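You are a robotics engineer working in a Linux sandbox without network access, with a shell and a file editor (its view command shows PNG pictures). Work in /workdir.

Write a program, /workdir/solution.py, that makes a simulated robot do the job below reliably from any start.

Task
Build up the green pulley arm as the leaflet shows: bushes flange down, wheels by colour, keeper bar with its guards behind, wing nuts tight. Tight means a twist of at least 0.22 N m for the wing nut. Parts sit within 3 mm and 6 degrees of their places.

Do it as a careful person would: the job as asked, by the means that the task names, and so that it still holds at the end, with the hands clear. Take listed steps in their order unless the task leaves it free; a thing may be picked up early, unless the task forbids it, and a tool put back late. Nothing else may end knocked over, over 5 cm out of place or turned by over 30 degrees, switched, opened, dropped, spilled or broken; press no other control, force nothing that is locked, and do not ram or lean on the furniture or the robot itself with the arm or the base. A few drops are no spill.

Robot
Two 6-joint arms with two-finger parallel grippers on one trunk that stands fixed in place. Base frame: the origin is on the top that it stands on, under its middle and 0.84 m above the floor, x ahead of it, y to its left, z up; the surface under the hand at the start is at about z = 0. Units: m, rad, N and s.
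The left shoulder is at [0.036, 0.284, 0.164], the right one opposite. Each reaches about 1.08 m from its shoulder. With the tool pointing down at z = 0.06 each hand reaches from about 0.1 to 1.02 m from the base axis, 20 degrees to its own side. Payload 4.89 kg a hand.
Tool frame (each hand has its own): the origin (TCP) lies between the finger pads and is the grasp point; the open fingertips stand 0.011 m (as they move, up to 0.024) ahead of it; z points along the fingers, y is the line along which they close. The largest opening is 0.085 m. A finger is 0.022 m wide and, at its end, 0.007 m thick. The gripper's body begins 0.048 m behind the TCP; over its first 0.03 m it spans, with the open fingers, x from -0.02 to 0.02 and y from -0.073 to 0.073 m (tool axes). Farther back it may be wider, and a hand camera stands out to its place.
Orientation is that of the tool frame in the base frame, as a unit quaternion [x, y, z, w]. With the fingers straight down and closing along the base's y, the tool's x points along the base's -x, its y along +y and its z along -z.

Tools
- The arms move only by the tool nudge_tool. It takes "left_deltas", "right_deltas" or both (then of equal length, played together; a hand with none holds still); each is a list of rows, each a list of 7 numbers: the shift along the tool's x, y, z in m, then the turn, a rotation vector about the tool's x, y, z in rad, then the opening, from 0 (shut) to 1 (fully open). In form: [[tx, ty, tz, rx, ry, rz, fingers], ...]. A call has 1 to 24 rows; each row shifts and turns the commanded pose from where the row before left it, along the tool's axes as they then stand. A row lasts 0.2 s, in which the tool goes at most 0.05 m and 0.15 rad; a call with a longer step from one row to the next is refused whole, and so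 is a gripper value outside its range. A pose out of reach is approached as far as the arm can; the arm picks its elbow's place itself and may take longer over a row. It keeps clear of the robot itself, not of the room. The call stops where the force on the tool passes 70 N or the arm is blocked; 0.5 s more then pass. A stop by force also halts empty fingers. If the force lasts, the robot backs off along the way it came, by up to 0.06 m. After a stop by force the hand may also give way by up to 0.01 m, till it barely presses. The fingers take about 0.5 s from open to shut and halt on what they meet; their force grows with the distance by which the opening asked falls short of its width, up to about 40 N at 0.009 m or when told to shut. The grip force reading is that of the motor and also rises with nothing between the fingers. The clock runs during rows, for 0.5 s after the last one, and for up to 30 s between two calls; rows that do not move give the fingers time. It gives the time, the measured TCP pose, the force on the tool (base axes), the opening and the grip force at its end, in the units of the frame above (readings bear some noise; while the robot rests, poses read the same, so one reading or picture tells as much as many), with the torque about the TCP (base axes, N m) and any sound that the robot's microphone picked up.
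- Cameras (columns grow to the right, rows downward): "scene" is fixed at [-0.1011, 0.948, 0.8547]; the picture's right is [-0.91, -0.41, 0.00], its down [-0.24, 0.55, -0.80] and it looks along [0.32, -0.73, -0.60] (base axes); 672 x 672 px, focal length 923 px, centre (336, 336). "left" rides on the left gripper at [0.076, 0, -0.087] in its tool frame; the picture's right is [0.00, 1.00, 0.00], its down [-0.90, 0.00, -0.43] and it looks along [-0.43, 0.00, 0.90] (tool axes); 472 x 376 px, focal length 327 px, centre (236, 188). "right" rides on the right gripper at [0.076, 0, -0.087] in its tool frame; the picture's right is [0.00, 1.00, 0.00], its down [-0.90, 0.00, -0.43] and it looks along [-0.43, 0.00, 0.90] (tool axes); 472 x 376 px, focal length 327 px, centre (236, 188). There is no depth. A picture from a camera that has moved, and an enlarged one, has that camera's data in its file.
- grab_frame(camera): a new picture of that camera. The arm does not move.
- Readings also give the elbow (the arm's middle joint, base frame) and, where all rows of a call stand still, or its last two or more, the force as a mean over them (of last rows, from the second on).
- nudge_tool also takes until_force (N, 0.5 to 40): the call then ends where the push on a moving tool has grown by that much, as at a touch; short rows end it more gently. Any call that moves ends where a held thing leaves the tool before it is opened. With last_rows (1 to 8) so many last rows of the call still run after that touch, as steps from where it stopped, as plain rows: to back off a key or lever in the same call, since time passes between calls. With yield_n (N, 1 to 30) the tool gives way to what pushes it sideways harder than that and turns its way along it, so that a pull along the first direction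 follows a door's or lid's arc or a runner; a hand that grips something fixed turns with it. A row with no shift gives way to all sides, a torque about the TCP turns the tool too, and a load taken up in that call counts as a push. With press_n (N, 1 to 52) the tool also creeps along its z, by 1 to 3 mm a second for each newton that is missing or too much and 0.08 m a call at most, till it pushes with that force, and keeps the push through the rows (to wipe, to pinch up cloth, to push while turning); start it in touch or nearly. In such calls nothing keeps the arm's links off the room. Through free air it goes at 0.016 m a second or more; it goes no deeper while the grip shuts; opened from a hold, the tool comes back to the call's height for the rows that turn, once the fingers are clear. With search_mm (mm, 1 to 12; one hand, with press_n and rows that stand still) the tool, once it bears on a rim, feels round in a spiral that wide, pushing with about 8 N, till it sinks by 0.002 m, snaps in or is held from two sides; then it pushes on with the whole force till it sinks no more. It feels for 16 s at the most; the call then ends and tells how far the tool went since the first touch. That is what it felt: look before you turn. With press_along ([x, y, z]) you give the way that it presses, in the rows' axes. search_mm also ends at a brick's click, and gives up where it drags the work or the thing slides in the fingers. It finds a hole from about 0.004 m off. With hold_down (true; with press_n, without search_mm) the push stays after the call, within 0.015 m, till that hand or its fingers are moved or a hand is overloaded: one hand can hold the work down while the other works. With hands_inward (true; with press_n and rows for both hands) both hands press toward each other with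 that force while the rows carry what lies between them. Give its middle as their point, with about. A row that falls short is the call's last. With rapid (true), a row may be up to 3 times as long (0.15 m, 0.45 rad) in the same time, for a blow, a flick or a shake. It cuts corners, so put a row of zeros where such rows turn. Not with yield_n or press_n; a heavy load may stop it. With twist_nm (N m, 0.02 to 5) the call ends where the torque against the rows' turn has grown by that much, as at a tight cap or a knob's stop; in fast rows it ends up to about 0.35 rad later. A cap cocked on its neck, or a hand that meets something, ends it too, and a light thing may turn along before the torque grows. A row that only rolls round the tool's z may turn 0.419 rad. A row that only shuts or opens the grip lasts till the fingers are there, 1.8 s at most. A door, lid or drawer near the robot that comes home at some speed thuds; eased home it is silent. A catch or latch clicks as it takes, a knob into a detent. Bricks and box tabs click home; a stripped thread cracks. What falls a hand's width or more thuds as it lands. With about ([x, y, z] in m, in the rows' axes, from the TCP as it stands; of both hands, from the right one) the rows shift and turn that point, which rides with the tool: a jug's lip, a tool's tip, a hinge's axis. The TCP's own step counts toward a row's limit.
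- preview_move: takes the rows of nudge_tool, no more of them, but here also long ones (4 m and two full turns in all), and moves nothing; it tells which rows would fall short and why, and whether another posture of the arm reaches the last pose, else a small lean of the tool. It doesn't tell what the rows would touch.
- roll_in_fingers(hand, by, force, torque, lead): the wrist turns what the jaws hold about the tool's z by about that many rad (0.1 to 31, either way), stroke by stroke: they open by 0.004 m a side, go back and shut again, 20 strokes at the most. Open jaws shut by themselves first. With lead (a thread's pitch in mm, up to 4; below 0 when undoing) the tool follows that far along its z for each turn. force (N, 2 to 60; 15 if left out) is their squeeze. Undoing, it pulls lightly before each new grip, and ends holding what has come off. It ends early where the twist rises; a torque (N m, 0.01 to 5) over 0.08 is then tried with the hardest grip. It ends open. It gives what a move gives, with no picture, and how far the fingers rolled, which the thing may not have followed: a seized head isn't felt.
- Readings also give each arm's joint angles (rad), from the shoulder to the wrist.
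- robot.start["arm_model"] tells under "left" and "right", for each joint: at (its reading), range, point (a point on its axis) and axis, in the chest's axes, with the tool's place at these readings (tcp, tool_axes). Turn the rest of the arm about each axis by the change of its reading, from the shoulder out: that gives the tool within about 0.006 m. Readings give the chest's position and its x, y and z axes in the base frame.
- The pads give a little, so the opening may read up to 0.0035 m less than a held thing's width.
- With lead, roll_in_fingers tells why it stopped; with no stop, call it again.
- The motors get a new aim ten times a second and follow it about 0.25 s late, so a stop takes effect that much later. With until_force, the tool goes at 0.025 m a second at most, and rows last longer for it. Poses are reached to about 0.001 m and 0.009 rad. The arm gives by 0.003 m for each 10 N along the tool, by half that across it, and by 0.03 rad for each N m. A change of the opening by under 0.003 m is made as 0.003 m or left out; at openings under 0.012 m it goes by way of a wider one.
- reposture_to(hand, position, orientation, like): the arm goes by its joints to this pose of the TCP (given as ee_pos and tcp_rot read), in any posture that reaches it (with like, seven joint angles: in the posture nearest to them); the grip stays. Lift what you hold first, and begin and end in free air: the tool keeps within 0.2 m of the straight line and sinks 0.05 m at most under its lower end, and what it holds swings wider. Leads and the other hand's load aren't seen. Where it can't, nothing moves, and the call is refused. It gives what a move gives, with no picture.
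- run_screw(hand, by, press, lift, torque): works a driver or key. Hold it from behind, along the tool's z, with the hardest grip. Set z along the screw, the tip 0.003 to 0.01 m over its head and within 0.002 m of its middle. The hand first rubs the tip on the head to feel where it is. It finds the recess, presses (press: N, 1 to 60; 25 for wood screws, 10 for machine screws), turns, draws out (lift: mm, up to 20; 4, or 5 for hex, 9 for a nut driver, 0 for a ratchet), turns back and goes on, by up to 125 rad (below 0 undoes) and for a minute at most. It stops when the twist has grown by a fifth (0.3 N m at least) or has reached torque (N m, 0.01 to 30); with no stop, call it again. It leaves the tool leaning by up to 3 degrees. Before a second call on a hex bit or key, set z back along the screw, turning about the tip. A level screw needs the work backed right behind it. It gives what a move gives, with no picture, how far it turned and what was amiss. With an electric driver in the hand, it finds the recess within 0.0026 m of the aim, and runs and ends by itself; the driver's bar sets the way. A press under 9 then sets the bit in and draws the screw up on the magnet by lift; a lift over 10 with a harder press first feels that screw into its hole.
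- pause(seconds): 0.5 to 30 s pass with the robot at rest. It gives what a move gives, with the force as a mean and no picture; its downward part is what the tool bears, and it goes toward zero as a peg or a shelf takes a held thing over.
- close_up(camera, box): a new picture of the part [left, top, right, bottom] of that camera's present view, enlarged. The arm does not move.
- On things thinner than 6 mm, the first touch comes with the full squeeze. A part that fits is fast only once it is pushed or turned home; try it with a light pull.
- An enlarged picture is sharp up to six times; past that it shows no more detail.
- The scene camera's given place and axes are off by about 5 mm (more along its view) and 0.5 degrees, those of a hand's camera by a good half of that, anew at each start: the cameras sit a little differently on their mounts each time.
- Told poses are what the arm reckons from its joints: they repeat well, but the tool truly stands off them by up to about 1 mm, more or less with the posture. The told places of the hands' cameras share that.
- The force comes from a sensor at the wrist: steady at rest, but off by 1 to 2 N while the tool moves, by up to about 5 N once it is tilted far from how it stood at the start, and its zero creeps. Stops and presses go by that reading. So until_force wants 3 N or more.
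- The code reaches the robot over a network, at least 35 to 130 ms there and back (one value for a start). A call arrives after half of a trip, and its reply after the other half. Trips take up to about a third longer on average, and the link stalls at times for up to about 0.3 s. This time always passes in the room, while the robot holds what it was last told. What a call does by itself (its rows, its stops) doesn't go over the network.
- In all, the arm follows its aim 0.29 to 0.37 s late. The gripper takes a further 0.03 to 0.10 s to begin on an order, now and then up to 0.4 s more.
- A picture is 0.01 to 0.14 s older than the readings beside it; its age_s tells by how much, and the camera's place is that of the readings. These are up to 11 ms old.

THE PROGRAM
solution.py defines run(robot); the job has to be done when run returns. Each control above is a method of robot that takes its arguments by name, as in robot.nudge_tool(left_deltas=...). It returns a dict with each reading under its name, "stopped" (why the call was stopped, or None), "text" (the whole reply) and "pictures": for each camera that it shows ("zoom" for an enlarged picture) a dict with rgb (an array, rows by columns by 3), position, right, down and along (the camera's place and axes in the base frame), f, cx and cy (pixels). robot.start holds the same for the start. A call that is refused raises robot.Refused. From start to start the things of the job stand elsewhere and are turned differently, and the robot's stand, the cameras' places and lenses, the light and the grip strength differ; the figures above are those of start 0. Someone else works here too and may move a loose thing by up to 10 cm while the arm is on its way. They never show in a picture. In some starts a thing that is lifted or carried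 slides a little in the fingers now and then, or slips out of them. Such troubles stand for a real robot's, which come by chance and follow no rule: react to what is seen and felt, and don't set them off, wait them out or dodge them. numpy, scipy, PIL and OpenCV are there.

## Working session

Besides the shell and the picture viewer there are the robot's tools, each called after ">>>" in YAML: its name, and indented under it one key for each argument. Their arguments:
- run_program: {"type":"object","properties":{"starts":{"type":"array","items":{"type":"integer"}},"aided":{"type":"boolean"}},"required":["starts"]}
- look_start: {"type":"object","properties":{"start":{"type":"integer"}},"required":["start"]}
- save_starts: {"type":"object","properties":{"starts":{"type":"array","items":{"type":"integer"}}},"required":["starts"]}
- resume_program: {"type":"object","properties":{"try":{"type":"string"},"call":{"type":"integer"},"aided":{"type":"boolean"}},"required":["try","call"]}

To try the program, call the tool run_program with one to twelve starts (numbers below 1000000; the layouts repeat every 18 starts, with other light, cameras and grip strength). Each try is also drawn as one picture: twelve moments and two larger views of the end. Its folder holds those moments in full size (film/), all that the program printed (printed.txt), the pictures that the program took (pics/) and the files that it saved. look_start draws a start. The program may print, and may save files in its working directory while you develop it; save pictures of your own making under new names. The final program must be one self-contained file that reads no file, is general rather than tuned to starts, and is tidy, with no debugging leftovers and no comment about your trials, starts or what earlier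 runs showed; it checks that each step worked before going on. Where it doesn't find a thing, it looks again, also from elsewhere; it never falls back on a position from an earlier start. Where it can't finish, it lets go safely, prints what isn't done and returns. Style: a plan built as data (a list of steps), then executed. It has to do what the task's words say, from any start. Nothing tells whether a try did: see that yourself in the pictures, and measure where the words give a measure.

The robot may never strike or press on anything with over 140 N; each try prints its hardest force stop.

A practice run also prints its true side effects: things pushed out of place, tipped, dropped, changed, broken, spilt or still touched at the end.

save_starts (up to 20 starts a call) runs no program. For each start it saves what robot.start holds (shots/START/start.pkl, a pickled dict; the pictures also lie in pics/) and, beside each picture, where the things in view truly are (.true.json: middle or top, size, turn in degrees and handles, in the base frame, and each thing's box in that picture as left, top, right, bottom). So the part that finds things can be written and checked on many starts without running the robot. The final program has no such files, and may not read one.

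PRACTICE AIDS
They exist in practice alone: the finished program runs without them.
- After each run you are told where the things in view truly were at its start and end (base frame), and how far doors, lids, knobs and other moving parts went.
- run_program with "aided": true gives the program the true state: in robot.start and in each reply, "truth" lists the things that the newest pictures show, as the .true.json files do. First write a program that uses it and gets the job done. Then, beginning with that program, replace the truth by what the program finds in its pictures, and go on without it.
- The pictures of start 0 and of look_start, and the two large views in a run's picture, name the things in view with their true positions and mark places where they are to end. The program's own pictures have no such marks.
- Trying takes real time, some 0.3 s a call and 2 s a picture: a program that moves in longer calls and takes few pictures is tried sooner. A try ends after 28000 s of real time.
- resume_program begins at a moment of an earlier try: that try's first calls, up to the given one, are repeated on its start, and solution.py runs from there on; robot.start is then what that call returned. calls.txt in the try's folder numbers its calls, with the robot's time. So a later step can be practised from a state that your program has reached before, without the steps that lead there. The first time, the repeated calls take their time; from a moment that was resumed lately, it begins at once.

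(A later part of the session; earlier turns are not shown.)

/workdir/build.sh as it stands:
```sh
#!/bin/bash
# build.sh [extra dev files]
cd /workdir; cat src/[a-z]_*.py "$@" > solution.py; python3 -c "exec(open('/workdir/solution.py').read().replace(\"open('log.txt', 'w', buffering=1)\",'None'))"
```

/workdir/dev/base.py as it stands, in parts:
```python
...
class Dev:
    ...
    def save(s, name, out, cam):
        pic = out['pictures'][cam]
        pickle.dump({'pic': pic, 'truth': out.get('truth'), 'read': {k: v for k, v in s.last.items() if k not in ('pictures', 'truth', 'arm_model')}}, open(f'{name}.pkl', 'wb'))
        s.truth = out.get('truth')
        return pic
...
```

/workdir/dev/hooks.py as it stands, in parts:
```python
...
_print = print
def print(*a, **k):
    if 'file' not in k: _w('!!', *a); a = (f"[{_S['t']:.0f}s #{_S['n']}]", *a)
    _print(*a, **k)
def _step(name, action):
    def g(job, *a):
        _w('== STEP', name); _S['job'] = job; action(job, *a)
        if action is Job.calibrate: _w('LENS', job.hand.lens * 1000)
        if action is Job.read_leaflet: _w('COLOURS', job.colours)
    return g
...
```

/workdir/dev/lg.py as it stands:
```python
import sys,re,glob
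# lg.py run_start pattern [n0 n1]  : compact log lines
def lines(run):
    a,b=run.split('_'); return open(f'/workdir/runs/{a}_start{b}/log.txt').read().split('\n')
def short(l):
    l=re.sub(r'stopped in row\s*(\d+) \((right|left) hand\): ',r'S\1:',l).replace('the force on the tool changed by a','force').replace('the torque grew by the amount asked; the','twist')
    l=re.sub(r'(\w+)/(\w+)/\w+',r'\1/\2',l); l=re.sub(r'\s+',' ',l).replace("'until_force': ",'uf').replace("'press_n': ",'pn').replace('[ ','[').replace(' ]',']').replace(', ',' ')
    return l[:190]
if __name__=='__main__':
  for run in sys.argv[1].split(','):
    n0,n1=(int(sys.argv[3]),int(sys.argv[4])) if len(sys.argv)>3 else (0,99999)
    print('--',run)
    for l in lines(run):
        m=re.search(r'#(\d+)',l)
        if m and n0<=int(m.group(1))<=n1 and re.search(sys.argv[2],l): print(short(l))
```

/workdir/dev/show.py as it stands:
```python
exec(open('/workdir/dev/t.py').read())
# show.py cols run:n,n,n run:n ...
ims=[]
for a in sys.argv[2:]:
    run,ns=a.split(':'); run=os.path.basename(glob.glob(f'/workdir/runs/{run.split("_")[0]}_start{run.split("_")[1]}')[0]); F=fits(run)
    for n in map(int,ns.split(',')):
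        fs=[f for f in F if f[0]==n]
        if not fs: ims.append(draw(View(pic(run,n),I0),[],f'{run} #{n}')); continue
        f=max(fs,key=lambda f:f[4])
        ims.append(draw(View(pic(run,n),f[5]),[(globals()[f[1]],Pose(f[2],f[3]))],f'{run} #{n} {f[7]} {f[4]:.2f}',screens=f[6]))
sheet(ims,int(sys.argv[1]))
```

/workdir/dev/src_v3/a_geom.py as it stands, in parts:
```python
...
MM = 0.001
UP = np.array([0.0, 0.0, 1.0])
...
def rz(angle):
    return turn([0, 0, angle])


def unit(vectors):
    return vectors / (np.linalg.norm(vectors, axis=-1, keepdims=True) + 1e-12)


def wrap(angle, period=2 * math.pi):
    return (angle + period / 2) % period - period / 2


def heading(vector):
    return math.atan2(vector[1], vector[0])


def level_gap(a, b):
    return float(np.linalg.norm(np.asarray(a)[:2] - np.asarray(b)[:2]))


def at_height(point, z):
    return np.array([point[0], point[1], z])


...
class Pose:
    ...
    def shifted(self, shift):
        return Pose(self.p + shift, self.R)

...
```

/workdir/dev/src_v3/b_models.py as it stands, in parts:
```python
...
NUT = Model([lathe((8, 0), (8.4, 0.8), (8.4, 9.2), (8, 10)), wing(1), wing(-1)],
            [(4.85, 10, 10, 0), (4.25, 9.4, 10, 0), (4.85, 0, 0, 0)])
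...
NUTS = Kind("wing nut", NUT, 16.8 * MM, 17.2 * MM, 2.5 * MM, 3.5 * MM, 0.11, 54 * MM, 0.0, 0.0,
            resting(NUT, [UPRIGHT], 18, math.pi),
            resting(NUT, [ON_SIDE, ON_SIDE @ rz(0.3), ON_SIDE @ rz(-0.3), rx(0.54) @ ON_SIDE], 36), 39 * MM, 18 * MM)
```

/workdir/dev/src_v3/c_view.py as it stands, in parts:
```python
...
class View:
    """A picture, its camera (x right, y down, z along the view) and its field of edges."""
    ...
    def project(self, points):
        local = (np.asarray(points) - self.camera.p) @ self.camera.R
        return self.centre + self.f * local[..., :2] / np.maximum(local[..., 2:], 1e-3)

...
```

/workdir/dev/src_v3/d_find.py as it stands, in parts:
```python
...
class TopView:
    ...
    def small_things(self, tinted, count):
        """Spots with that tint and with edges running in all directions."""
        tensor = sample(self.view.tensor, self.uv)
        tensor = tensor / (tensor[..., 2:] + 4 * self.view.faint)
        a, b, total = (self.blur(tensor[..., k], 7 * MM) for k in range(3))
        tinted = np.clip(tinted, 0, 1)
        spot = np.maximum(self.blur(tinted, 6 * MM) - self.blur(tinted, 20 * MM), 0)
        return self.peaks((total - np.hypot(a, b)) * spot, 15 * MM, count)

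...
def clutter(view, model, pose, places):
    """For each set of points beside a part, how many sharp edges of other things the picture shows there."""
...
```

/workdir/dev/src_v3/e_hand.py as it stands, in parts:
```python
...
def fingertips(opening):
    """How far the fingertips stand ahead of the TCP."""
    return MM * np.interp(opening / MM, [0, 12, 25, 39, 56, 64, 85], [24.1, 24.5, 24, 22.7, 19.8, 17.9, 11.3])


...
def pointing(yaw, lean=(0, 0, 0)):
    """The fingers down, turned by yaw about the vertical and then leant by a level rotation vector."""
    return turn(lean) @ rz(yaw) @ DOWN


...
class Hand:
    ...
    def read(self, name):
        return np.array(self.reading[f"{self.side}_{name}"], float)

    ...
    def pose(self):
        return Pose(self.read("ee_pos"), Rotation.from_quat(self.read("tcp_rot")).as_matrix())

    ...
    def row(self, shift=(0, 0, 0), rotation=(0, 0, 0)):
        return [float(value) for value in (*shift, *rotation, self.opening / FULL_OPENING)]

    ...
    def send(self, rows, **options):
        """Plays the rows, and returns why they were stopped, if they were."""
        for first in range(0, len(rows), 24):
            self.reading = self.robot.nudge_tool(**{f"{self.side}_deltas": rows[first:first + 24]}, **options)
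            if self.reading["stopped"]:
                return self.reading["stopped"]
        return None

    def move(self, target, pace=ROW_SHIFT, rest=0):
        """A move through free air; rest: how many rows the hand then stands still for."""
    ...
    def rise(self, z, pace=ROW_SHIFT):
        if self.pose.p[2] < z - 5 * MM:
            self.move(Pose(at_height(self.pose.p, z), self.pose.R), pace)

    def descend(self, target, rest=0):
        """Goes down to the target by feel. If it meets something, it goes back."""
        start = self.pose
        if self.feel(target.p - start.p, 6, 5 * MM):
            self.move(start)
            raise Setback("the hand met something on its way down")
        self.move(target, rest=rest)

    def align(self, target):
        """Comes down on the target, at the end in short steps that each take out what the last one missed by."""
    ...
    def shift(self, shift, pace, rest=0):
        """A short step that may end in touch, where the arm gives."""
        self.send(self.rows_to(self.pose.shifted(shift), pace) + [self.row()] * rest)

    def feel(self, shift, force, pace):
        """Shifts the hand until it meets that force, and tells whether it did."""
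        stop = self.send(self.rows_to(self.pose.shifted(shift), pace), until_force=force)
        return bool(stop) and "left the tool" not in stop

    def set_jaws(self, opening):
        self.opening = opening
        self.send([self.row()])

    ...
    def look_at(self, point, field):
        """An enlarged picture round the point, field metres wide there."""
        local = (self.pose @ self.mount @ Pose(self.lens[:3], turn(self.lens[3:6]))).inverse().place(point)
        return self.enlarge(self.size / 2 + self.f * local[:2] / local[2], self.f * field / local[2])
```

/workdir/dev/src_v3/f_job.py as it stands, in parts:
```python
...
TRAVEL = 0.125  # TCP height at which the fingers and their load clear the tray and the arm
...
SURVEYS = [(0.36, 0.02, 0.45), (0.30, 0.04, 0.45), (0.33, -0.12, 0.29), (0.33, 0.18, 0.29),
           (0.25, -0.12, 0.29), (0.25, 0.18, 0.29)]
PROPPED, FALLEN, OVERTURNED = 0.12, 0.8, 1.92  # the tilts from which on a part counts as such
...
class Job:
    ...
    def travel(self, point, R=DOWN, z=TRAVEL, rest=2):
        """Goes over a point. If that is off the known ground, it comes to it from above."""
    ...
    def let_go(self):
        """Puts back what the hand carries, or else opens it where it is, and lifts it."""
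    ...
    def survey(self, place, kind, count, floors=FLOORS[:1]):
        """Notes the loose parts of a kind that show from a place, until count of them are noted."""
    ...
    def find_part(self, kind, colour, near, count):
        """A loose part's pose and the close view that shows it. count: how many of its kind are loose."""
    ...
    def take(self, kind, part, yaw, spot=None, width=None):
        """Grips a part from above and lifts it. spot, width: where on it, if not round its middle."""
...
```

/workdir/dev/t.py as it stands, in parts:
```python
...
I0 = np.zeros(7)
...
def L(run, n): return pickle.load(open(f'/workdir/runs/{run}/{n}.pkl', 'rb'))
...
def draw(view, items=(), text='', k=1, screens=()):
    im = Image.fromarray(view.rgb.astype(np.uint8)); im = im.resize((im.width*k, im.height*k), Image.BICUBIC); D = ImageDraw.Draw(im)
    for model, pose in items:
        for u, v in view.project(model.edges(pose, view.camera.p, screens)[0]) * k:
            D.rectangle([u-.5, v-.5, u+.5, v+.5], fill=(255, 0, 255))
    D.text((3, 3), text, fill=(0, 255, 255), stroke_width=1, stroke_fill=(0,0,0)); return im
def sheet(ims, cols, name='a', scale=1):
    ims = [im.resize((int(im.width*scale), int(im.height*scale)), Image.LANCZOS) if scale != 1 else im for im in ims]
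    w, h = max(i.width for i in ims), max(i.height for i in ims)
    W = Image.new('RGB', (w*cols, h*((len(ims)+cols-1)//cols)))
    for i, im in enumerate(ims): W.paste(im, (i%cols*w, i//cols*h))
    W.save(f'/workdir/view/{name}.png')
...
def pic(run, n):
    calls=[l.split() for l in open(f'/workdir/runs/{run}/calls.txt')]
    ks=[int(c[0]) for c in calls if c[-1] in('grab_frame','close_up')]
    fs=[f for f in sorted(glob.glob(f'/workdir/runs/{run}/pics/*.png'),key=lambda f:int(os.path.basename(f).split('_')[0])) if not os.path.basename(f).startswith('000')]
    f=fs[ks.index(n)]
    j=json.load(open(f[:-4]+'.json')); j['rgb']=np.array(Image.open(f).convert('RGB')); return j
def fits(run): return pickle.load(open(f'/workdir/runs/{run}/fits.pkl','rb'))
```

```bash
cd /workdir && cat > dev/x8.py <<'E'

# ---- experiment: tipping a fallen nut up
import random
def _tip(self, part, s, preload, length):
    hand = self.hand
    back = -unit(at_height(part.R[:, 2], 0))
    hub = part.place(NUT.pieces[0])
    top, height = hub[:, 2].max(), np.ptp(hub[:, 2])
    rim = part.place([0, 0, 0.8 * MM]) + 8.4 * MM * unit(UP - part.R[2, 2] * part.R[:, 2])
    spot = rim + back * (7 * MM - s)
    R = pointing(wrap(heading(back) + math.pi / 2, math.pi))
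    hand.opening = 0
    self.travel(spot, R, rest=0)
    hand.align(Pose(at_height(spot, top + 6 * MM + fingertips(0)), R))
    touched = hand.feel(-UP * 10 * MM, 4, 1 * MM)
    z = hand.tip_height; f0 = hand.push
    hand.shift(-UP * (height - 16.8 * MM + preload), 1 * MM)
    f1 = hand.push
    hand.shift(back * (length + (9.5 * MM if part.tilt > OVERTURNED else 0)), 1.5 * MM)
    f2 = hand.push
    hand.shift(UP * 0.02, 5 * MM)
    hand.rise(TRAVEL)
    return f'touch {touched} z {z*1000:.1f} top {top*1000:.1f} F {f0} {f1} {f2}'
def _lay(job, part, view, place, rnd):
    hand = job.hand
    yaw = heading(part.R[:, 0]) + math.pi / 2
    job.take(NUTS, part, wrap(yaw, math.pi), (0, 0, 10 * MM), 39 * MM)
    yaw = rnd.uniform(-1.2, 1.2) + math.pi / 2
    R = rz(yaw - math.pi / 2) @ pointing(math.pi / 2, (-1.05, 0, 0))
    hand.rise(TRAVEL); job.travel(place, pointing(yaw), rest=0)
    hand.move(Pose(at_height(place - R[:, 2] * 0.02, 0.1), R)); hand.descend(hand.pose.shifted(-UP * 0.04), rest=2)
    hand.feel(-UP * 0.06, 4, 1.5 * MM); job.held = None; hand.set_jaws(0.05); hand.move(hand.pose.shifted(UP * 0.04), pace=0.01); hand.rise(TRAVEL)
    job.note(NUTS, place)
def _desc(p): return f'[{p.p[0]*1000:.0f} {p.p[1]*1000:.0f} {p.p[2]*1000:.0f}] tilt {math.degrees(p.tilt):.0f} roll {math.degrees(math.asin(p.R[2,0])):.0f}'
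def _exp(job):
    rnd = random.Random(int(abs(job.hand.lens[0]) * 1e7))
    hand = job.hand; job.survey(SURVEYS[0], NUTS, 4); part = None
    for note in list(job.seen):
        if note[0] is NUTS:
            p, _ = job.find_part(NUTS, None, note[2], 4)
            if p.tilt > FALLEN: part = p
    place = job.clearings[-1][1]
    for k in range(10):
        job.failed_grips = []
        try:
            part, view = job.find_part(NUTS, None, part.p, 4)
            if part.tilt < PROPPED:
                _lay(job, part, view, place, rnd); part, view = job.find_part(NUTS, None, place, 4)
            if part.tilt < FALLEN: _print('not lying', _desc(part)); continue
            par = PARS[k % len(PARS)]
            r = _tip(job, part, *[v * MM for v in par]); before = part
            part, view = job.find_part(NUTS, None, part.p, 4)
            _print(_S['n'], par, _desc(before), '->', _desc(part), r)
        except Setback as e: _print('setback', e); job.let_go()
PARS = [(6, 1.5, 16), (4, 2, 17), (8, 1.2, 18)]
PLAN = PLAN[:6] + [PLAN[6], PLAN[10], ('exp', _step('exp', _exp), ())]
ATTEMPTS = 2
E
./build.sh dev/hooks.py dev/x8.py
```

```text
(no output)
```

>>> run_program:
  starts: [30,22]
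  aided: true

```text
start 30: the program ran to its end; ended at 472 s after 287 calls; force stops 0; side effects: none; picture: runs/029_start30/film.png
truly, at the start (base frame, m): green pulley arm middle [0.232, -0.044, 0.043], turned -90.0 degrees; brass bush middle [0.348, 0.19, 0.015], turned -90.0 degrees; red pulley wheel middle [0.43, -0.191, 0.012], turned -90.0 degrees; brass bush middle [0.348, 0.14, 0.015], turned -90.0 degrees; yellow pulley wheel middle [0.43, 0.183, 0.012], turned -90.0 degrees; brass bush middle [0.433, 0.04, 0.015], turned -90.0 degrees; white pulley wheel middle [0.43, -0.273, 0.012], turned -90.0 degrees; brass bush middle [0.433, -0.015, 0.015], turned -90.0 degrees; blue pulley wheel middle [0.43, 0.101, 0.012], turned -90.0 degrees; black keeper bar middle [0.356, -0.045, 0.018], turned -90.0 degrees; wing nut middle [0.433, -0.075, 0.015], turned -180.0 degrees; wing nut middle [0.433, -0.133, 0.015], turned -180.0 degrees; wing nut middle [0.361, -0.213, 0.013], turned 174.0 degrees; wing nut middle [0.348, -0.281, 0.015], turned -180.0 degrees; spray bottle trigger middle [0.65, 0.134, 0.225], turned to -0.0 degrees (shut 0.0, open 20.0); lid middle [0.614, -0.4, 0.18], turned 103.0 degrees
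truly, at the end (base frame, m): green pulley arm middle [0.231, -0.045, 0.043], turned -90.0 degrees; brass bush middle [0.348, 0.192, 0.015], turned -90.0 degrees; red pulley wheel middle [0.231, 0.042, 0.035], turned -120.0 degrees; brass bush middle [0.231, 0.042, 0.035], turned -89.0 degrees; yellow pulley wheel middle [0.43, 0.185, 0.012], turned -90.0 degrees; brass bush middle [0.433, 0.042, 0.015], turned -90.0 degrees; white pulley wheel middle [0.431, -0.271, 0.012], turned -90.0 degrees; brass bush middle [0.433, -0.013, 0.015], turned -90.0 degrees; blue pulley wheel middle [0.43, 0.103, 0.012], turned -90.0 degrees; black keeper bar middle [0.356, -0.043, 0.018], turned -90.0 degrees; wing nut middle [0.433, -0.073, 0.015], turned -180.0 degrees; wing nut middle [0.433, -0.131, 0.015], turned -180.0 degrees; wing nut middle [0.362, -0.187, 0.011], turned -175.0 degrees; wing nut middle [0.349, -0.279, 0.015], turned -180.0 degrees; long beige tray middle [0.388, -0.043, 0.011], turned -90.0 degrees; pulley arm leaflet middle [0.605, -0.128, 0.133], turned -90.0 degrees
truly, parts that move: spray bottle trigger turns from 0 (shut) to 20 (open) degrees: -0 at the start, -0 to -0 on the way, -0 at the end; bag sealer arm turns from 0 (shut) to 24 (open) degrees: -0 at the start, -0 to -0 on the way, -0 at the end; stud press lever turns from 0 (shut) to 38 (open) degrees: -0 at the start, -0 to -0 on the way, -0 at the end
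144 (6, 1.5, 16) [359 -224 10] tilt 90 roll -11 -> [362 -216 13] tilt 121 roll 2 touch True z 20.6 top 18.5 F 1.6 3.8 0.8
160 (4, 2, 17) [362 -217 14] tilt 121 roll 2 -> [363 -215 14] tilt 120 roll 2 touch True z 23.2 top 20.5 F 1.7 10.2 1.0
176 (8, 1.2, 18) [362 -215 14] tilt 120 roll 3 -> [363 -212 14] tilt 120 roll 2 touch True z 23.8 top 20.6 F 2.5 8.9 1.3
192 (6, 1.5, 16) [363 -212 14] tilt 120 roll 3 -> [363 -211 14] tilt 120 roll 2 touch True z 23.0 top 21.2 F 1.6 9.4 0.9
208 (4, 2, 17) [364 -210 14] tilt 120 roll 3 -> [363 -208 15] tilt 120 roll 3 touch True z 23.2 top 20.9 F 0.9 8.3 0.7
223 (8, 1.2, 18) [363 -208 14] tilt 120 roll 3 -> [363 -206 14] tilt 120 roll 3 touch True z 23.3 top 20.8 F 1.8 9.6 0.7
239 (6, 1.5, 16) [363 -206 14] tilt 120 roll 3 -> [363 -203 14] tilt 120 roll 3 touch True z 23.7 top 21.1 F 2.2 9.5 0.7
255 (4, 2, 17) [364 -203 14] tilt 120 roll 3 -> [363 -203 14] tilt 120 roll 3 touch True z 23.2 top 20.8 F 1.9 11.5 0.9
271 (8, 1.2, 18) [364 -203 14] tilt 120 roll 3 -> [363 -200 14] tilt 120 roll 3 touch True z 23.0 top 20.7 F 1.8 9.6 1.1
287 (6, 1.5, 16) [363 -200 14] tilt 120 roll 3 -> [363 -197 15] tilt 120 roll 3 touch True z 23.4 top 21.3 F 2.1 9.1 0.7
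[472s #287] The pulley arm is built up.
time 471.5 cpu 84

start 22: the program ran to its end; ended at 722 s after 326 calls; force stops 0; side effects: none; picture: runs/029_start22/film.png
truly, at the start (base frame, m): green pulley arm middle [0.232, 0.055, 0.043], turned -90.0 degrees; brass bush middle [0.348, 0.29, 0.015], turned -90.0 degrees; red pulley wheel middle [0.43, -0.091, 0.012], turned -90.0 degrees; brass bush middle [0.348, 0.24, 0.015], turned -90.0 degrees; yellow pulley wheel middle [0.43, 0.283, 0.012], turned -90.0 degrees; brass bush middle [0.433, 0.14, 0.015], turned -90.0 degrees; white pulley wheel middle [0.43, -0.173, 0.012], turned -90.0 degrees; brass bush middle [0.433, 0.085, 0.015], turned -90.0 degrees; blue pulley wheel middle [0.43, 0.201, 0.012], turned -90.0 degrees; black keeper bar middle [0.356, 0.055, 0.018], turned -90.0 degrees; wing nut middle [0.433, 0.025, 0.015], turned 180.0 degrees; wing nut middle [0.433, -0.033, 0.015], turned 180.0 degrees; wing nut middle [0.348, -0.123, 0.015], turned 180.0 degrees; wing nut middle [0.331, -0.167, 0.012], turned 126.0 degrees; spray bottle trigger middle [0.65, 0.233, 0.225], turned to -0.0 degrees (shut 0.0, open 20.0); lid middle [0.628, -0.301, 0.18], turned 105.0 degrees
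truly, at the end (base frame, m): green pulley arm middle [0.232, 0.056, 0.043], turned -90.0 degrees; brass bush middle [0.357, 0.267, 0.015], turned -90.0 degrees; red pulley wheel middle [0.232, 0.144, 0.035], turned -62.0 degrees; brass bush middle [0.232, 0.144, 0.035], turned -90.0 degrees; yellow pulley wheel middle [0.439, 0.259, 0.012], turned -90.0 degrees; brass bush middle [0.442, 0.117, 0.015], turned -90.0 degrees; white pulley wheel middle [0.441, -0.198, 0.012], turned -90.0 degrees; brass bush middle [0.442, 0.062, 0.015], turned -90.0 degrees; blue pulley wheel middle [0.439, 0.177, 0.012], turned -90.0 degrees; black keeper bar middle [0.367, 0.031, 0.018], turned -91.0 degrees; wing nut middle [0.441, 0.003, 0.015], turned 180.0 degrees; wing nut middle [0.441, -0.055, 0.015], turned 180.0 degrees; wing nut middle [0.355, -0.145, 0.015], turned 158.0 degrees; wing nut middle [0.366, -0.113, 0.011], turned -105.0 degrees; long beige tray middle [0.395, 0.034, 0.011], turned -90.0 degrees; pulley arm leaflet middle [0.605, -0.028, 0.133], turned -90.0 degrees
truly, parts that move: spray bottle trigger turns from 0 (shut) to 20 (open) degrees: -0 at the start, -0 to -0 on the way, -0 at the end; bag sealer arm turns from 0 (shut) to 24 (open) degrees: -0 at the start, -0 to -0 on the way, -0 at the end
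[104s #75] fit the wheel on stud 1: the fingers did not close on the wheel
168 (6, 1.5, 16) [339 -199 8] tilt 93 roll -13 -> [334 -204 3] tilt 0 roll 0 touch True z 20.1 top 16.0 F 0.6 5.7 0.0
202 (4, 2, 17) [399 -124 13] tilt 119 roll -1 -> [397 -123 13] tilt 117 roll 3 touch True z 23.1 top 20.4 F 0.0 5.9 0.1
218 (8, 1.2, 18) [397 -123 13] tilt 117 roll 3 -> [395 -122 14] tilt 117 roll -2 touch True z 23.4 top 20.1 F 1.6 7.4 0.2
234 (6, 1.5, 16) [395 -122 13] tilt 117 roll -2 -> [393 -122 14] tilt 118 roll -3 touch True z 23.4 top 20.5 F 1.7 7.6 0.1
248 (4, 2, 17) [393 -122 14] tilt 120 roll -4 -> [388 -120 14] tilt 123 roll -3 touch True z 23.3 top 20.9 F 1.1 2.8 0.2
264 (8, 1.2, 18) [388 -121 14] tilt 122 roll -3 -> [384 -118 13] tilt 117 roll 3 touch True z 23.3 top 20.5 F 1.4 7.8 0.2
278 (6, 1.5, 16) [384 -118 13] tilt 117 roll 3 -> [381 -117 13] tilt 116 roll 4 touch True z 23.4 top 19.8 F 0.9 7.9 -0.3
294 (4, 2, 17) [381 -118 13] tilt 115 roll 3 -> [379 -117 13] tilt 116 roll 3 touch True z 22.8 top 20.4 F 0.7 4.5 0.0
310 (8, 1.2, 18) [379 -117 13] tilt 117 roll 3 -> [377 -116 13] tilt 116 roll 4 touch True z 23.3 top 20.1 F 1.0 7.6 -0.2
326 (6, 1.5, 16) [377 -117 13] tilt 115 roll 2 -> [374 -116 13] tilt 116 roll 2 touch True z 23.3 top 20.4 F 0.6 7.9 0.3
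[722s #326] The pulley arm is built up.
time 721.8 cpu 244
```

```bash
cd /workdir && python3 dev/lg.py 029_22 '.' 64 78 | cut -c1-200; python3 - <<'E'
import re
s=open('/workdir/dev/x8.py').read()
s=s.replace("""    hand.shift(back * (length + (9.5 * MM if part.tilt > OVERTURNED else 0)), 1.5 * MM)
""","""    p0 = hand.pose.p; tr = []
    for i in range(12):
        hand.send([hand.row(hand.pose.R.T @ back * 3 * MM)])
        v = hand.look_at(at_height(spot, 0.012), 0.08)
        t = min((t for t in _S['truth'] if 'nut' in t['name']), key=lambda t: level_gap(t['centre'], spot), default=None)
        F = hand.read('contact_force')
        tr.append(f"#{_S['n']} d{(hand.pose.p - p0) @ back * 1000:.0f} z{hand.tip_height*1000:.1f} F{F @ back:.1f},{F[2]:.1f} t{t and t['tilt']}")
    _print(' | '.join(tr))
""").replace("range(10)","range(3)")
open('/workdir/dev/x8b.py','w').write(s)
E
./build.sh dev/hooks.py dev/x8b.py
```

```text
-- 029_22
 87.2 #64 move/travel p [271.3 142.7 125.1] ln [0.2 -0.2] yw 0.3 j 0.98 F [-0.6 -0.6 0.2] Tz 0.0 w 30.4 
 87.2 #65 FIT seen_on_stud/fit_part BUSH 0.82 [230.9 143.1 23.7] tilt 0.0 hd -0.2
 87.2 #65 == STEP fit the wheel on stud 1
 90.0 #66 move/travel p [467.2 -91.9 125.9] ln [-0.2 -0.1] yw -0.2 j 0.42 F [-0.2 0.0 -0.1] Tz -0.02 w 68.4 
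 90.0 #67 FIT recognise/find_part WHEEL 0.94 [429.4 -91.4 3.8] tilt 0.0 hd 0.7
 90.0 #67 YAW 30
 92.0 #68 move/travel p [429.7 -91.1 124.9] ln [0.2 0.1] yw 29.9 j -0.07 F [-0.2 -0.5 0.4] Tz -0.01 w 68.4 
 94.8 #69 feel/descend {uf6} p [429.2 -91.4 75.1] ln [0.2 0.1] yw 29.8 j -0.07 F [-0.3 -0.4 0.1] Tz 0.02 w 68.4 
 96.2 #70 move/descend p [429.6 -90.9 74.8] ln [-0.1 0.3] yw 30.3 j -0.08 F [-0.2 -0.5 0.1] Tz 0.01 w 68.4 
 96.2 #71 FIT take/fetch WHEEL 0.90 [429.4 -91.4 3.5] tilt 0.0 hd 1.1
 98.2 #72 feel/descend {uf6} p [429.3 -91.4 53.7] ln [-0.1 0.3] yw 30.3 j -0.08 F [-0.3 -0.4 0.3] Tz 0.0 w 68.4 
 99.4 #73 move/descend p [429.4 -91.4 53.7] ln [-0.2 -0.1] yw 29.8 j -0.07 F [0.2 -0.5 0.2] Tz -0.01 w 68.4 
 103.0 #74 feel/reach {uf4} p [429.9 -91.4 25.8] ln [-0.2 -0.1] yw 29.8 j -0.07 F [-0.3 -0.2 0.0] Tz 0.01 w 68.4 
 104.4 #75 set_jaws/reach p [430. -91.2 28.] ln [0.1 -0.2] yw 29.9 j -0.07 F [1.1 1.1 5.2] Tz -0.01 w 0.0 
 104.4 #75 !! fit the wheel on stud 1: the fingers did not close on the wheel
 106.0 #76 set_jaws/let_go/<module> p [430. -91.2 28.3] ln [-0.1 -0.1] yw 29.9 j -0.07 F [-0.8 -0.3 1.3] Tz 0.0 w 16.1 
 107.6 #77 shift/let_go/<module> p [428.8 -92.2 65.6] ln [-0.1 -0.1] yw 29.9 j -0.07 F [-0.5 -0.2 -0.2] Tz -0.01 w 16.1 
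 108.8 #78 move/rise p [429.1 -91.9 125.4] ln [0.1 -0.2] yw 29.9 j -0.07 F [-0.2 -0.2 -0.2] Tz -0.01 w 16.1 
 108.8 #78 == STEP fit the wheel on stud 1
```

>>> run_program:
  starts: [30]
  aided: true

```text
start 30: the program ran to its end; ended at 290 s after 248 calls; force stops 0; side effects: none; picture: runs/030_start30/film.png
truly, at the start (base frame, m): green pulley arm middle [0.232, -0.044, 0.043], turned -90.0 degrees; brass bush middle [0.348, 0.19, 0.015], turned -90.0 degrees; red pulley wheel middle [0.43, -0.191, 0.012], turned -90.0 degrees; brass bush middle [0.348, 0.14, 0.015], turned -90.0 degrees; yellow pulley wheel middle [0.43, 0.183, 0.012], turned -90.0 degrees; brass bush middle [0.433, 0.04, 0.015], turned -90.0 degrees; white pulley wheel middle [0.43, -0.273, 0.012], turned -90.0 degrees; brass bush middle [0.433, -0.015, 0.015], turned -90.0 degrees; blue pulley wheel middle [0.43, 0.101, 0.012], turned -90.0 degrees; black keeper bar middle [0.356, -0.045, 0.018], turned -90.0 degrees; wing nut middle [0.433, -0.075, 0.015], turned -180.0 degrees; wing nut middle [0.433, -0.133, 0.015], turned -180.0 degrees; wing nut middle [0.361, -0.213, 0.013], turned 174.0 degrees; wing nut middle [0.348, -0.281, 0.015], turned -180.0 degrees; spray bottle trigger middle [0.65, 0.134, 0.225], turned to -0.0 degrees (shut 0.0, open 20.0); lid middle [0.614, -0.4, 0.18], turned 103.0 degrees
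truly, at the end (base frame, m): green pulley arm middle [0.232, -0.044, 0.043], turned -90.0 degrees; brass bush middle [0.348, 0.19, 0.015], turned -90.0 degrees; red pulley wheel middle [0.232, 0.044, 0.035], turned -120.0 degrees; brass bush middle [0.232, 0.043, 0.035], turned -90.0 degrees; yellow pulley wheel middle [0.43, 0.183, 0.012], turned -90.0 degrees; brass bush middle [0.433, 0.04, 0.015], turned -90.0 degrees; white pulley wheel middle [0.43, -0.273, 0.012], turned -90.0 degrees; brass bush middle [0.433, -0.015, 0.015], turned -90.0 degrees; blue pulley wheel middle [0.43, 0.101, 0.012], turned -90.0 degrees; black keeper bar middle [0.356, -0.045, 0.018], turned -90.0 degrees; wing nut middle [0.433, -0.075, 0.015], turned -180.0 degrees; wing nut middle [0.433, -0.133, 0.015], turned -180.0 degrees; wing nut middle [0.367, -0.203, 0.011], turned 161.0 degrees; wing nut middle [0.348, -0.281, 0.015], turned -180.0 degrees; long beige tray middle [0.388, -0.045, 0.011], turned -90.0 degrees; pulley arm leaflet middle [0.605, -0.128, 0.133], turned -90.0 degrees
truly, parts that move: spray bottle trigger turns from 0 (shut) to 20 (open) degrees: -0 at the start, -0 to -0 on the way, -0 at the end; bag sealer arm turns from 0 (shut) to 24 (open) degrees: -0 at the start, -0 to -0 on the way, -0 at the end; stud press lever turns from 0 (shut) to 38 (open) degrees: -0 at the start, -0 to -0 on the way, -0 at the end
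#144 d3 z20.3 F-0.9,6.2 t81 | #146 d6 z20.2 F-0.1,5.3 t69 | #148 d9 z19.2 F-0.1,0.5 t121 | #150 d13 z19.2 F0.2,0.4 t121 | #152 d15 z19.1 F-0.1,0.6 t121 | #154 d18 z19.0 F0.3,1.0 t121 | #156 d21 z19.0 F-0.1,0.7 t121 | #158 d24 z19.0 F-0.7,1.2 t121 | #160 d27 z18.7 F-0.7,0.6 t121 | #162 d30 z18.9 F-0.3,0.9 t121 | #164 d34 z18.8 F-0.4,1.0 t121 | #166 d36 z18.8 F-0.1,0.9 t121
170 (6, 1.5, 16) [360 -224 10] tilt 90 roll -12 -> [362 -216 14] tilt 120 roll 2 touch True z 20.7 top 18.7 F 2.0 4.1 0.9
#183 d3 z22.3 F1.3,8.1 t111 | #185 d7 z21.0 F2.2,6.3 t99 | #187 d9 z20.0 F0.7,4.3 t90 | #189 d12 z20.6 F0.0,3.7 t79 | #191 d15 z19.8 F0.3,2.6 t68 | #193 d18 z19.1 F-0.5,1.2 t121 | #195 d21 z19.0 F-0.3,0.8 t121 | #197 d24 z19.2 F-0.5,1.0 t121 | #199 d27 z19.0 F-0.5,1.1 t121 | #201 d30 z19.1 F0.0,0.7 t121 | #203 d33 z18.9 F0.1,0.7 t121 | #205 d36 z18.9 F0.0,0.5 t121
209 (4, 2, 17) [362 -216 14] tilt 120 roll 2 -> [364 -213 14] tilt 120 roll 2 touch True z 23.3 top 21.0 F 1.8 10.3 0.5
#222 d3 z22.5 F0.4,8.6 t112 | #224 d6 z21.8 F1.4,6.3 t102 | #226 d9 z21.0 F0.8,2.6 t92 | #228 d12 z21.1 F0.1,2.7 t82 | #230 d15 z20.8 F-0.3,3.7 t73 | #232 d18 z20.5 F0.3,3.7 t62 | #234 d21 z20.3 F-0.2,0.9 t121 | #236 d24 z20.4 F-0.4,0.7 t121 | #238 d27 z20.4 F-0.0,1.0 t121 | #240 d30 z20.4 F-0.2,0.7 t121 | #242 d33 z20.5 F-0.0,1.4 t121 | #244 d36 z20.4 F-0.3,0.9 t121
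248 (8, 1.2, 18) [363 -213 14] tilt 120 roll 2 -> [365 -211 14] tilt 121 roll 2 touch True z 23.2 top 21.1 F 0.9 9.5 0.9
[290s #248] The pulley arm is built up.
time 289.5 cpu 42
```

```bash
cd /workdir && python3 dev/show.py 4 030_30:144,146,148,191,226,230,232,234 && python3 -c "
from PIL import Image
im=Image.open('/workdir/view/a.png'); im.resize((im.width*3//4, im.height*3//4)).save('/workdir/view/a.png')"
```

```text
(no output)
```

View /workdir/view/a.png

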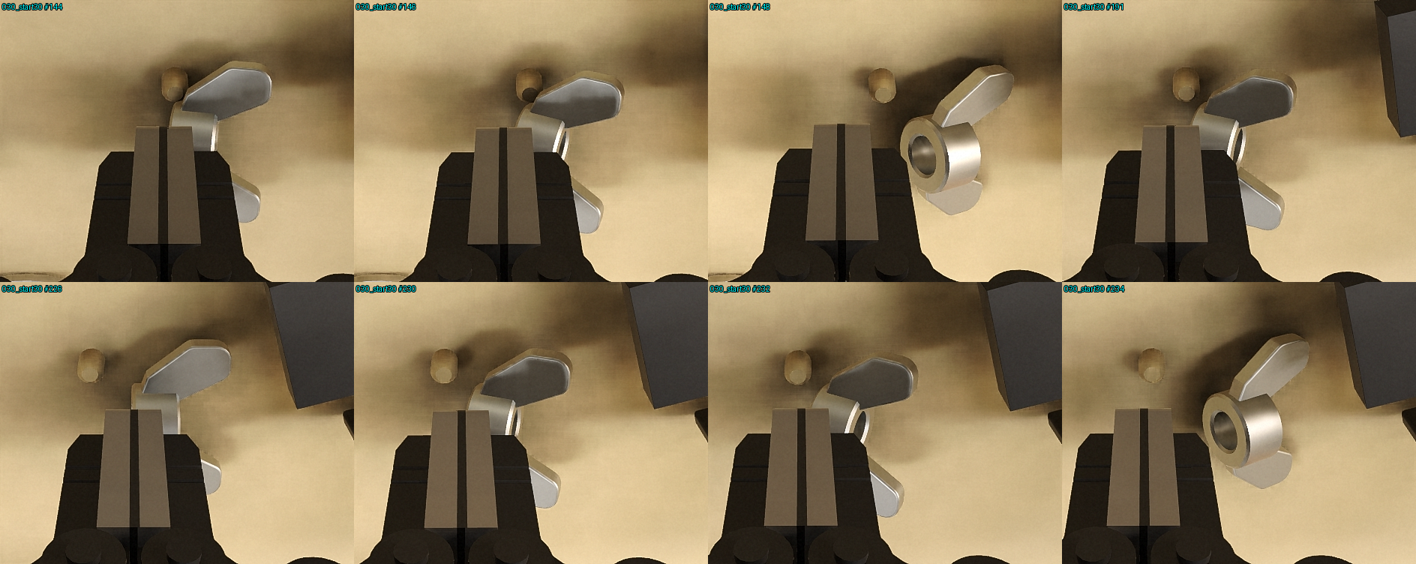

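```bash
cd /workdir && sed -i 's/^PARS = .*/PARS = [(13, 1.5, 23), (11, 2.5, 23), (15, 1.5, 23)]/' dev/x8.py && python3 - <<'E'
s=open('/workdir/dev/x8.py').read()
s=s.replace("spot = rim + back * (7 * MM - s)","spot = rim + back * (7 * MM - s)").replace("(9.5 * MM if","(9.5 * MM if")
open('/workdir/dev/x8.py','w').write(s)
E
./build.sh dev/hooks.py dev/x8.py
```

```text
(no output)
```

>>> run_program:
  starts: [30,25]
  aided: true

```text
start 30: the program ran to its end; ended at 1348 s after 563 calls; force stops 0; side effects: none; picture: runs/031_start30/film.png
truly, at the start (base frame, m): green pulley arm middle [0.232, -0.044, 0.043], turned -90.0 degrees; brass bush middle [0.348, 0.19, 0.015], turned -90.0 degrees; red pulley wheel middle [0.43, -0.191, 0.012], turned -90.0 degrees; brass bush middle [0.348, 0.14, 0.015], turned -90.0 degrees; yellow pulley wheel middle [0.43, 0.183, 0.012], turned -90.0 degrees; brass bush middle [0.433, 0.04, 0.015], turned -90.0 degrees; white pulley wheel middle [0.43, -0.273, 0.012], turned -90.0 degrees; brass bush middle [0.433, -0.015, 0.015], turned -90.0 degrees; blue pulley wheel middle [0.43, 0.101, 0.012], turned -90.0 degrees; black keeper bar middle [0.356, -0.045, 0.018], turned -90.0 degrees; wing nut middle [0.433, -0.075, 0.015], turned -180.0 degrees; wing nut middle [0.433, -0.133, 0.015], turned -180.0 degrees; wing nut middle [0.361, -0.213, 0.013], turned 174.0 degrees; wing nut middle [0.348, -0.281, 0.015], turned -180.0 degrees; spray bottle trigger middle [0.65, 0.134, 0.225], turned to -0.0 degrees (shut 0.0, open 20.0); lid middle [0.614, -0.4, 0.18], turned 103.0 degrees
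truly, at the end (base frame, m): green pulley arm middle [0.232, -0.044, 0.043], turned -90.0 degrees; brass bush middle [0.348, 0.189, 0.015], turned -90.0 degrees; red pulley wheel middle [0.232, 0.044, 0.035], turned -120.0 degrees; brass bush middle [0.231, 0.043, 0.035], turned -89.0 degrees; yellow pulley wheel middle [0.43, 0.182, 0.012], turned -90.0 degrees; brass bush middle [0.434, 0.039, 0.015], turned -90.0 degrees; white pulley wheel middle [0.431, -0.274, 0.012], turned -90.0 degrees; brass bush middle [0.434, -0.016, 0.015], turned -90.0 degrees; blue pulley wheel middle [0.43, 0.1, 0.012], turned -90.0 degrees; black keeper bar middle [0.354, -0.046, 0.018], turned -92.0 degrees; wing nut middle [0.43, -0.192, 0.015], turned -166.0 degrees; wing nut middle [0.43, -0.209, 0.016], turned -174.0 degrees; wing nut middle [0.424, -0.218, 0.012], turned 152.0 degrees; wing nut middle [0.433, -0.19, 0.017], turned 125.0 degrees; stud press lever middle [0.456, 0.36, 0.322], turned to -0.0 degrees (shut 0.0, open 38.0); press stud middle [0.38, 0.27, 0.003], turned 90.0 degrees
truly, parts that move: spray bottle trigger turns from 0 (shut) to 20 (open) degrees: -0 at the start, -0 to -0 on the way, -0 at the end; bag sealer arm turns from 0 (shut) to 24 (open) degrees: -0 at the start, -0 to -0 on the way, -0 at the end; stud press lever turns from 0 (shut) to 38 (open) degrees: -0 at the start, -0 to -0 on the way, -0 at the end; stud press ram slides from 0 (shut) to 46 (open) mm: -0 at the start, -0 to -0 on the way, -0 at the end
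146 (13, 1.5, 23) [362 -224 11] tilt 90 roll 18 -> [359 -231 4] tilt 0 roll 0 touch True z 19.8 top 19.3 F 2.0 4.6 1.3
182 (11, 2.5, 23) [432 -192 15] tilt 121 roll -0 -> [433 -133 4] tilt 0 roll 0 touch True z 23.1 top 21.8 F 1.2 10.4 1.1
not lying [425 -204 5] tilt 0 roll 0
241 (13, 1.5, 23) [425 -183 14] tilt 121 roll 1 -> [434 -77 4] tilt 0 roll 0 touch True z 21.6 top 20.4 F 1.4 8.9 6.3
277 (11, 2.5, 23) [432 -183 14] tilt 121 roll 1 -> [349 -282 3] tilt 0 roll 0 touch True z 23.4 top 20.4 F 2.2 11.5 4.5
311 (15, 1.5, 23) [435 -163 11] tilt 90 roll -19 -> [433 -157 4] tilt 0 roll 0 touch True z 19.9 top 19.7 F 2.0 7.4 2.6
setback the hand met something on its way down
setback the hand met something on its way down
setback no loose wing nut was found
setback no loose wing nut was found
[1287s #563] The pulley arm is built up.
time 1286.6 cpu 799

start 25: the program ran to its end; ended at 696 s after 388 calls; force stops 0; side effects: none; picture: runs/031_start25/film.png
truly, at the start (base frame, m): green pulley arm middle [0.232, 0.005, 0.043], turned -90.0 degrees; brass bush middle [0.348, 0.24, 0.015], turned -90.0 degrees; red pulley wheel middle [0.43, -0.141, 0.012], turned -90.0 degrees; brass bush middle [0.348, 0.19, 0.015], turned -90.0 degrees; yellow pulley wheel middle [0.43, 0.233, 0.012], turned -90.0 degrees; brass bush middle [0.433, 0.09, 0.015], turned -90.0 degrees; white pulley wheel middle [0.43, -0.223, 0.012], turned -90.0 degrees; brass bush middle [0.433, 0.035, 0.015], turned -90.0 degrees; blue pulley wheel middle [0.43, 0.151, 0.012], turned -90.0 degrees; black keeper bar middle [0.356, 0.005, 0.018], turned -90.0 degrees; wing nut middle [0.433, -0.025, 0.015], turned 180.0 degrees; wing nut middle [0.433, -0.083,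 0.015], turned 180.0 degrees; wing nut middle [0.349, -0.186, 0.012], turned 85.0 degrees; wing nut middle [0.348, -0.231, 0.015], turned 180.0 degrees; spray bottle trigger middle [0.65, 0.183, 0.225], turned to -0.0 degrees (shut 0.0, open 20.0); lid middle [0.617, -0.343, 0.18], turned 110.0 degrees
truly, at the end (base frame, m): green pulley arm middle [0.232, 0.006, 0.043], turned -90.0 degrees; brass bush middle [0.348, 0.24, 0.015], turned -90.0 degrees; red pulley wheel middle [0.232, 0.094, 0.035], turned -121.0 degrees; brass bush middle [0.232, 0.094, 0.035], turned -90.0 degrees; yellow pulley wheel middle [0.43, 0.233, 0.012], turned -90.0 degrees; brass bush middle [0.433, 0.09, 0.015], turned -90.0 degrees; white pulley wheel middle [0.43, -0.225, 0.012], turned -90.0 degrees; brass bush middle [0.433, 0.035, 0.015], turned -90.0 degrees; blue pulley wheel middle [0.43, 0.151, 0.012], turned -90.0 degrees; black keeper bar middle [0.356, 0.005, 0.018], turned -90.0 degrees; wing nut middle [0.434, -0.134, 0.018], turned -140.0 degrees; wing nut middle [0.437, -0.138, 0.015], turned -30.0 degrees; wing nut middle [0.425, -0.172, 0.015], turned 102.0 degrees; wing nut middle [0.444, -0.164, 0.017], turned -110.0 degrees; pulley arm leaflet middle [0.605, -0.078, 0.133], turned -90.0 degrees; long beige tray middle [0.388, 0.005, 0.011], turned -90.0 degrees
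truly, parts that move: spray bottle trigger turns from 0 (shut) to 20 (open) degrees: -0 at the start, -0 to -0 on the way, -0 at the end; bag sealer arm turns from 0 (shut) to 24 (open) degrees: -0 at the start, -0 to -0 on the way, -0 at the end
140 (13, 1.5, 23) [339 -185 8] tilt 90 roll 20 -> [332 -183 2] tilt 0 roll 0 touch True z 19.9 top 16.6 F 0.3 2.9 0.0
178 (11, 2.5, 23) [430 -140 14] tilt 121 roll 1 -> [433 -83 3] tilt 0 roll 0 touch True z 23.5 top 20.9 F 0.8 10.4 -0.4
not lying [424 -152 5] tilt 0 roll 0
239 (13, 1.5, 23) [432 -138 10] tilt 97 roll -16 -> [434 -25 3] tilt 0 roll 0 touch True z 20.3 top 18.1 F 0.0 5.3 5.3
275 (11, 2.5, 23) [422 -160 14] tilt 121 roll 0 -> [416 -163 11] tilt 89 roll -18 touch True z 26.1 top 21.2 F 0.8 3.0 0.3
291 (15, 1.5, 23) [416 -163 11] tilt 89 roll -17 -> [416 -170 4] tilt 0 roll 0 touch True z 19.9 top 19.1 F 0.7 6.0 4.3
not lying [349 -231 3] tilt 0 roll 0
not lying [425 -172 3] tilt 0 roll 0
setback the fingers met something on their way to the wing nut
setback the fingers met something on their way to the wing nut
[696s #388] The pulley arm is built up.
time 695.6 cpu 159
```

```bash
cd /workdir && python3 dev/lg.py 031_30 'FIT|_tip' 168 183 | cut -c1-170; python3 dev/lg.py 031_25 'FIT' 164 180 | cut -c1-170; python3 - <<'E'
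exec(open('/workdir/dev/t.py').read())
ims=[]
for run,a,b in (('031_start30',176,182),('031_start25',172,178)):
    ns=sorted({f[0] for f in fits(run) if a<=f[0]<=b})
    T=L(run,'truth')
    for n in ns[:2]:
        ims.append(draw(View(pic(run,n),I0),[],f'{run} {n}')); print(run,n,[(t['centre'],t['tilt']) for t in T.get(n,[]) if 'nut' in t['name']])
sheet(ims,4,scale=0.7)
E
```

```text
-- 031_30
 247.3 #168 FIT recognise/find_part NUT 0.17 [425.4 -177.5 2.9] tilt 0.0 hd 99.9
 247.3 #168 FIT recognise/find_part NUT 0.82 [431.6 -191.9 14.9] tilt 120.5 hd 152.6
 251.9 #169 move/travel p [435.2 -183.6 124.8] ln [0.5 -0.5] yw -27.5 j 0.73 F [0.4 0.2 0.8] Tz 0.01 w 0.0 
 257.7 #172 move/align p [435.9 -183.9 54.7] ln [-0.4 0.1] yw -27.9 j 0.74 F [-0.6 -0.3 0.5] Tz 0.01 w 0.0 
 258.8 #173 move/align p [436. -183.9 51.7] ln [-0. -0.1] yw -27.4 j 0.73 F [-0.8 -0.2 0.6] Tz 0.02 w 0.0 
 260.9 #174 feel/_tip {uf4} p [436. -183.7 47.2] ln [-0. -0.1] yw -27.4 j 0.73 F [-0.4 0.0 1.2] Tz 0.02 w 0.0 S7:forces much as 
 262.6 #175 shift/_tip p [435.8 -184.4 45.6] ln [-0.1 -0.1] yw -27.4 j 0.73 F [-2.6 -0.3 10.4] Tz 0.0 w 0.0 
 267.7 #176 shift/_tip p [421.2 -213.1 42.2] ln [-0. -0.1] yw -27.4 j 0.67 F [0.2 0.5 1.1] Tz 0.0 w 0.0 
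 269.4 #177 shift/_tip p [421.1 -213.2 62.9] ln [-0. -0.1] yw -27.4 j 0.67 F [-0.4 -0.3 0.5] Tz -0.01 w 0.0 
 270.6 #178 move/rise p [420.5 -213.4 124.6] ln [0.3 -0.1] yw -27.4 j 0.67 F [-0.3 -0.1 0.7] Tz -0.02 w 0.0 
 272.5 #180 FIT recognise/find_part NUT 0.25 [426.5 -199.5 2.1] tilt 0.0 hd 152.6
 272.5 #180 FIT recognise/find_part NUT 0.24 [436.3 -188.8 12.2] tilt 89.5 hd -30.4
 272.5 #180 FIT recognise/find_part NUT 0.36 [422.4 -201.2 23.2] tilt 0.0 hd 151.8
 272.5 #180 FIT recognise/find_part NUT 0.24 [418. -203.9 35.3] tilt 89.7 hd -179.3
 272.5 #180 FIT recognise/find_part NUT 0.29 [420.6 -197.4 47.6] tilt 0.0 hd 162.1
 272.5 #180 FIT recognise/find_part NUT 0.21 [417.4 -202.7 56.9] tilt 90.2 hd -180.0
 284.0 #182 FIT recognise/find_part NUT 0.76 [433.4 -133.1 4.5] tilt 0.0 hd -0.1
-- 031_25
 285.3 #176 FIT recognise/find_part NUT 0.25 [424.6 -148.2 2.8] tilt 0.0 hd 154.2
 285.3 #176 FIT recognise/find_part NUT 0.26 [423.2 -134.9 11.3] tilt 87.3 hd -1.5
 285.3 #176 FIT recognise/find_part NUT 0.31 [421.6 -149.9 24.7] tilt 0.0 hd 153.0
 285.3 #176 FIT recognise/find_part NUT 0.21 [413.5 -148.4 34.7] tilt 87.9 hd 109.3
 285.3 #176 FIT recognise/find_part NUT 0.29 [419.8 -146.6 47.5] tilt 0.0 hd 145.3
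 285.3 #176 FIT recognise/find_part NUT 0.19 [431.1 -141.3 56.8] tilt 91.0 hd -39.1
 294.9 #178 FIT recognise/find_part NUT 0.77 [433.3 -82.8 3.3] tilt 0.0 hd -0.0
 296.6 #180 FIT recognise/find_part NUT 0.76 [433.2 -83. 3.9] tilt 0.0 hd 0.1
031_start30 180 [([0.433, -0.075, 0.015], 0), ([0.433, -0.133, 0.015], 0), ([0.425, -0.203, 0.015], 0), ([0.348, -0.281, 0.015], 0)]
031_start30 182 [([0.433, -0.075, 0.015], 0), ([0.433, -0.133, 0.015], 0), ([0.425, -0.203, 0.015], 0), ([0.348, -0.281, 0.015], 0)]
031_start25 176 [([0.433, -0.025, 0.015], 0), ([0.433, -0.083, 0.015], 0), ([0.424, -0.152, 0.015], 0), ([0.348, -0.231, 0.015], 0)]
031_start25 178 [([0.433, -0.025, 0.015], 0), ([0.433, -0.083, 0.015], 0), ([0.424, -0.152, 0.015], 0), ([0.348, -0.231, 0.015], 0)]
```

View /workdir/view/a.png

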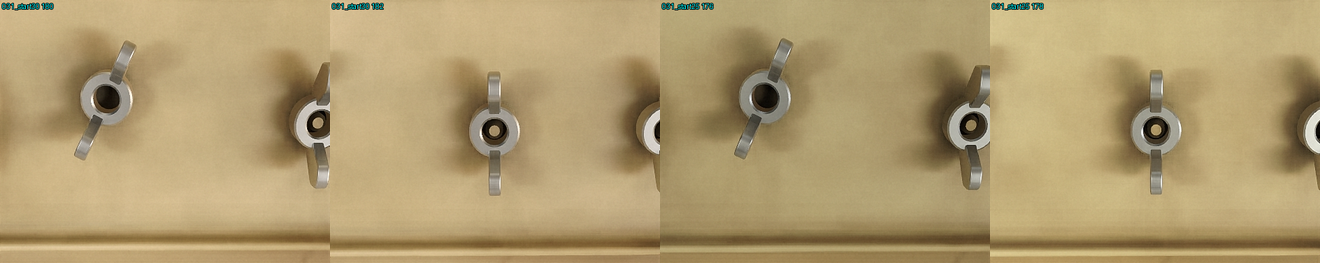

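```bash
cd /workdir && cat > dev/room.py <<'E'
exec(open('/workdir/dev/t.py').read())
rows=[]
for r in ('024','028'):
  for d in sorted(glob.glob(f'/workdir/runs/{r}_start*')):
    run=os.path.basename(d); last=None
    for f in fits(run):
        if f[1]=='NUT' and 'find_part' in f[7] and f[4]>0.6 and f[3][2,2]<0.7:
            part=Pose(f[2],f[3])
            if last is not None and level_gap(last,part.p)<0.003: continue
            last=part.p
            v=View(pic(run,f[0]),f[5]); back=-unit(at_height(part.R[:,2],0)); side=np.cross(UP,back)
            length=0.036 if part.tilt>OVERTURNED else 0.027
            pts=np.array([at_height(part.p+back*a+side*b,z) for a in np.arange(-0.012,length,0.002) for b in np.arange(-0.013,0.0131,0.002) for z in (0.021,)])
            c=clutter(v,NUT,part,[pts])[0]
            im=draw(v,[],f'{run} {f[0]} {c:.4f}'); D=ImageDraw.Draw(im)
            for u,w in v.project(pts[::3]): D.point([u,w],fill=(255,0,0))
            rows.append((c,im))
rows.sort(key=lambda r:-r[0]); print([round(float(c),4) for c,_ in rows])
sheet([im for _,im in rows[:28]],7,scale=0.5)
E
python3 dev/room.py
```

```text
[0.0508, 0.0436, 0.0363, 0.0227, 0.0196, 0.0175, 0.0173, 0.0154, 0.0149, 0.0144, 0.0135, 0.0134, 0.0127, 0.0115, 0.0114, 0.0113, 0.0113, 0.0103, 0.0086, 0.0084, 0.0083, 0.0082, 0.0082, 0.0078, 0.0076, 0.0072, 0.0069, 0.006, 0.0058, 0.0057, 0.0048, 0.0044, 0.0043, 0.0042, 0.0041, 0.004, 0.0037, 0.0035, 0.0034, 0.0034, 0.0033, 0.0031, 0.0029, 0.0026, 0.0024, 0.0022, 0.0019, 0.0018, 0.0016, 0.0016, 0.0015, 0.0014, 0.0013, 0.001, 0.001, 0.0009, 0.0002]
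```

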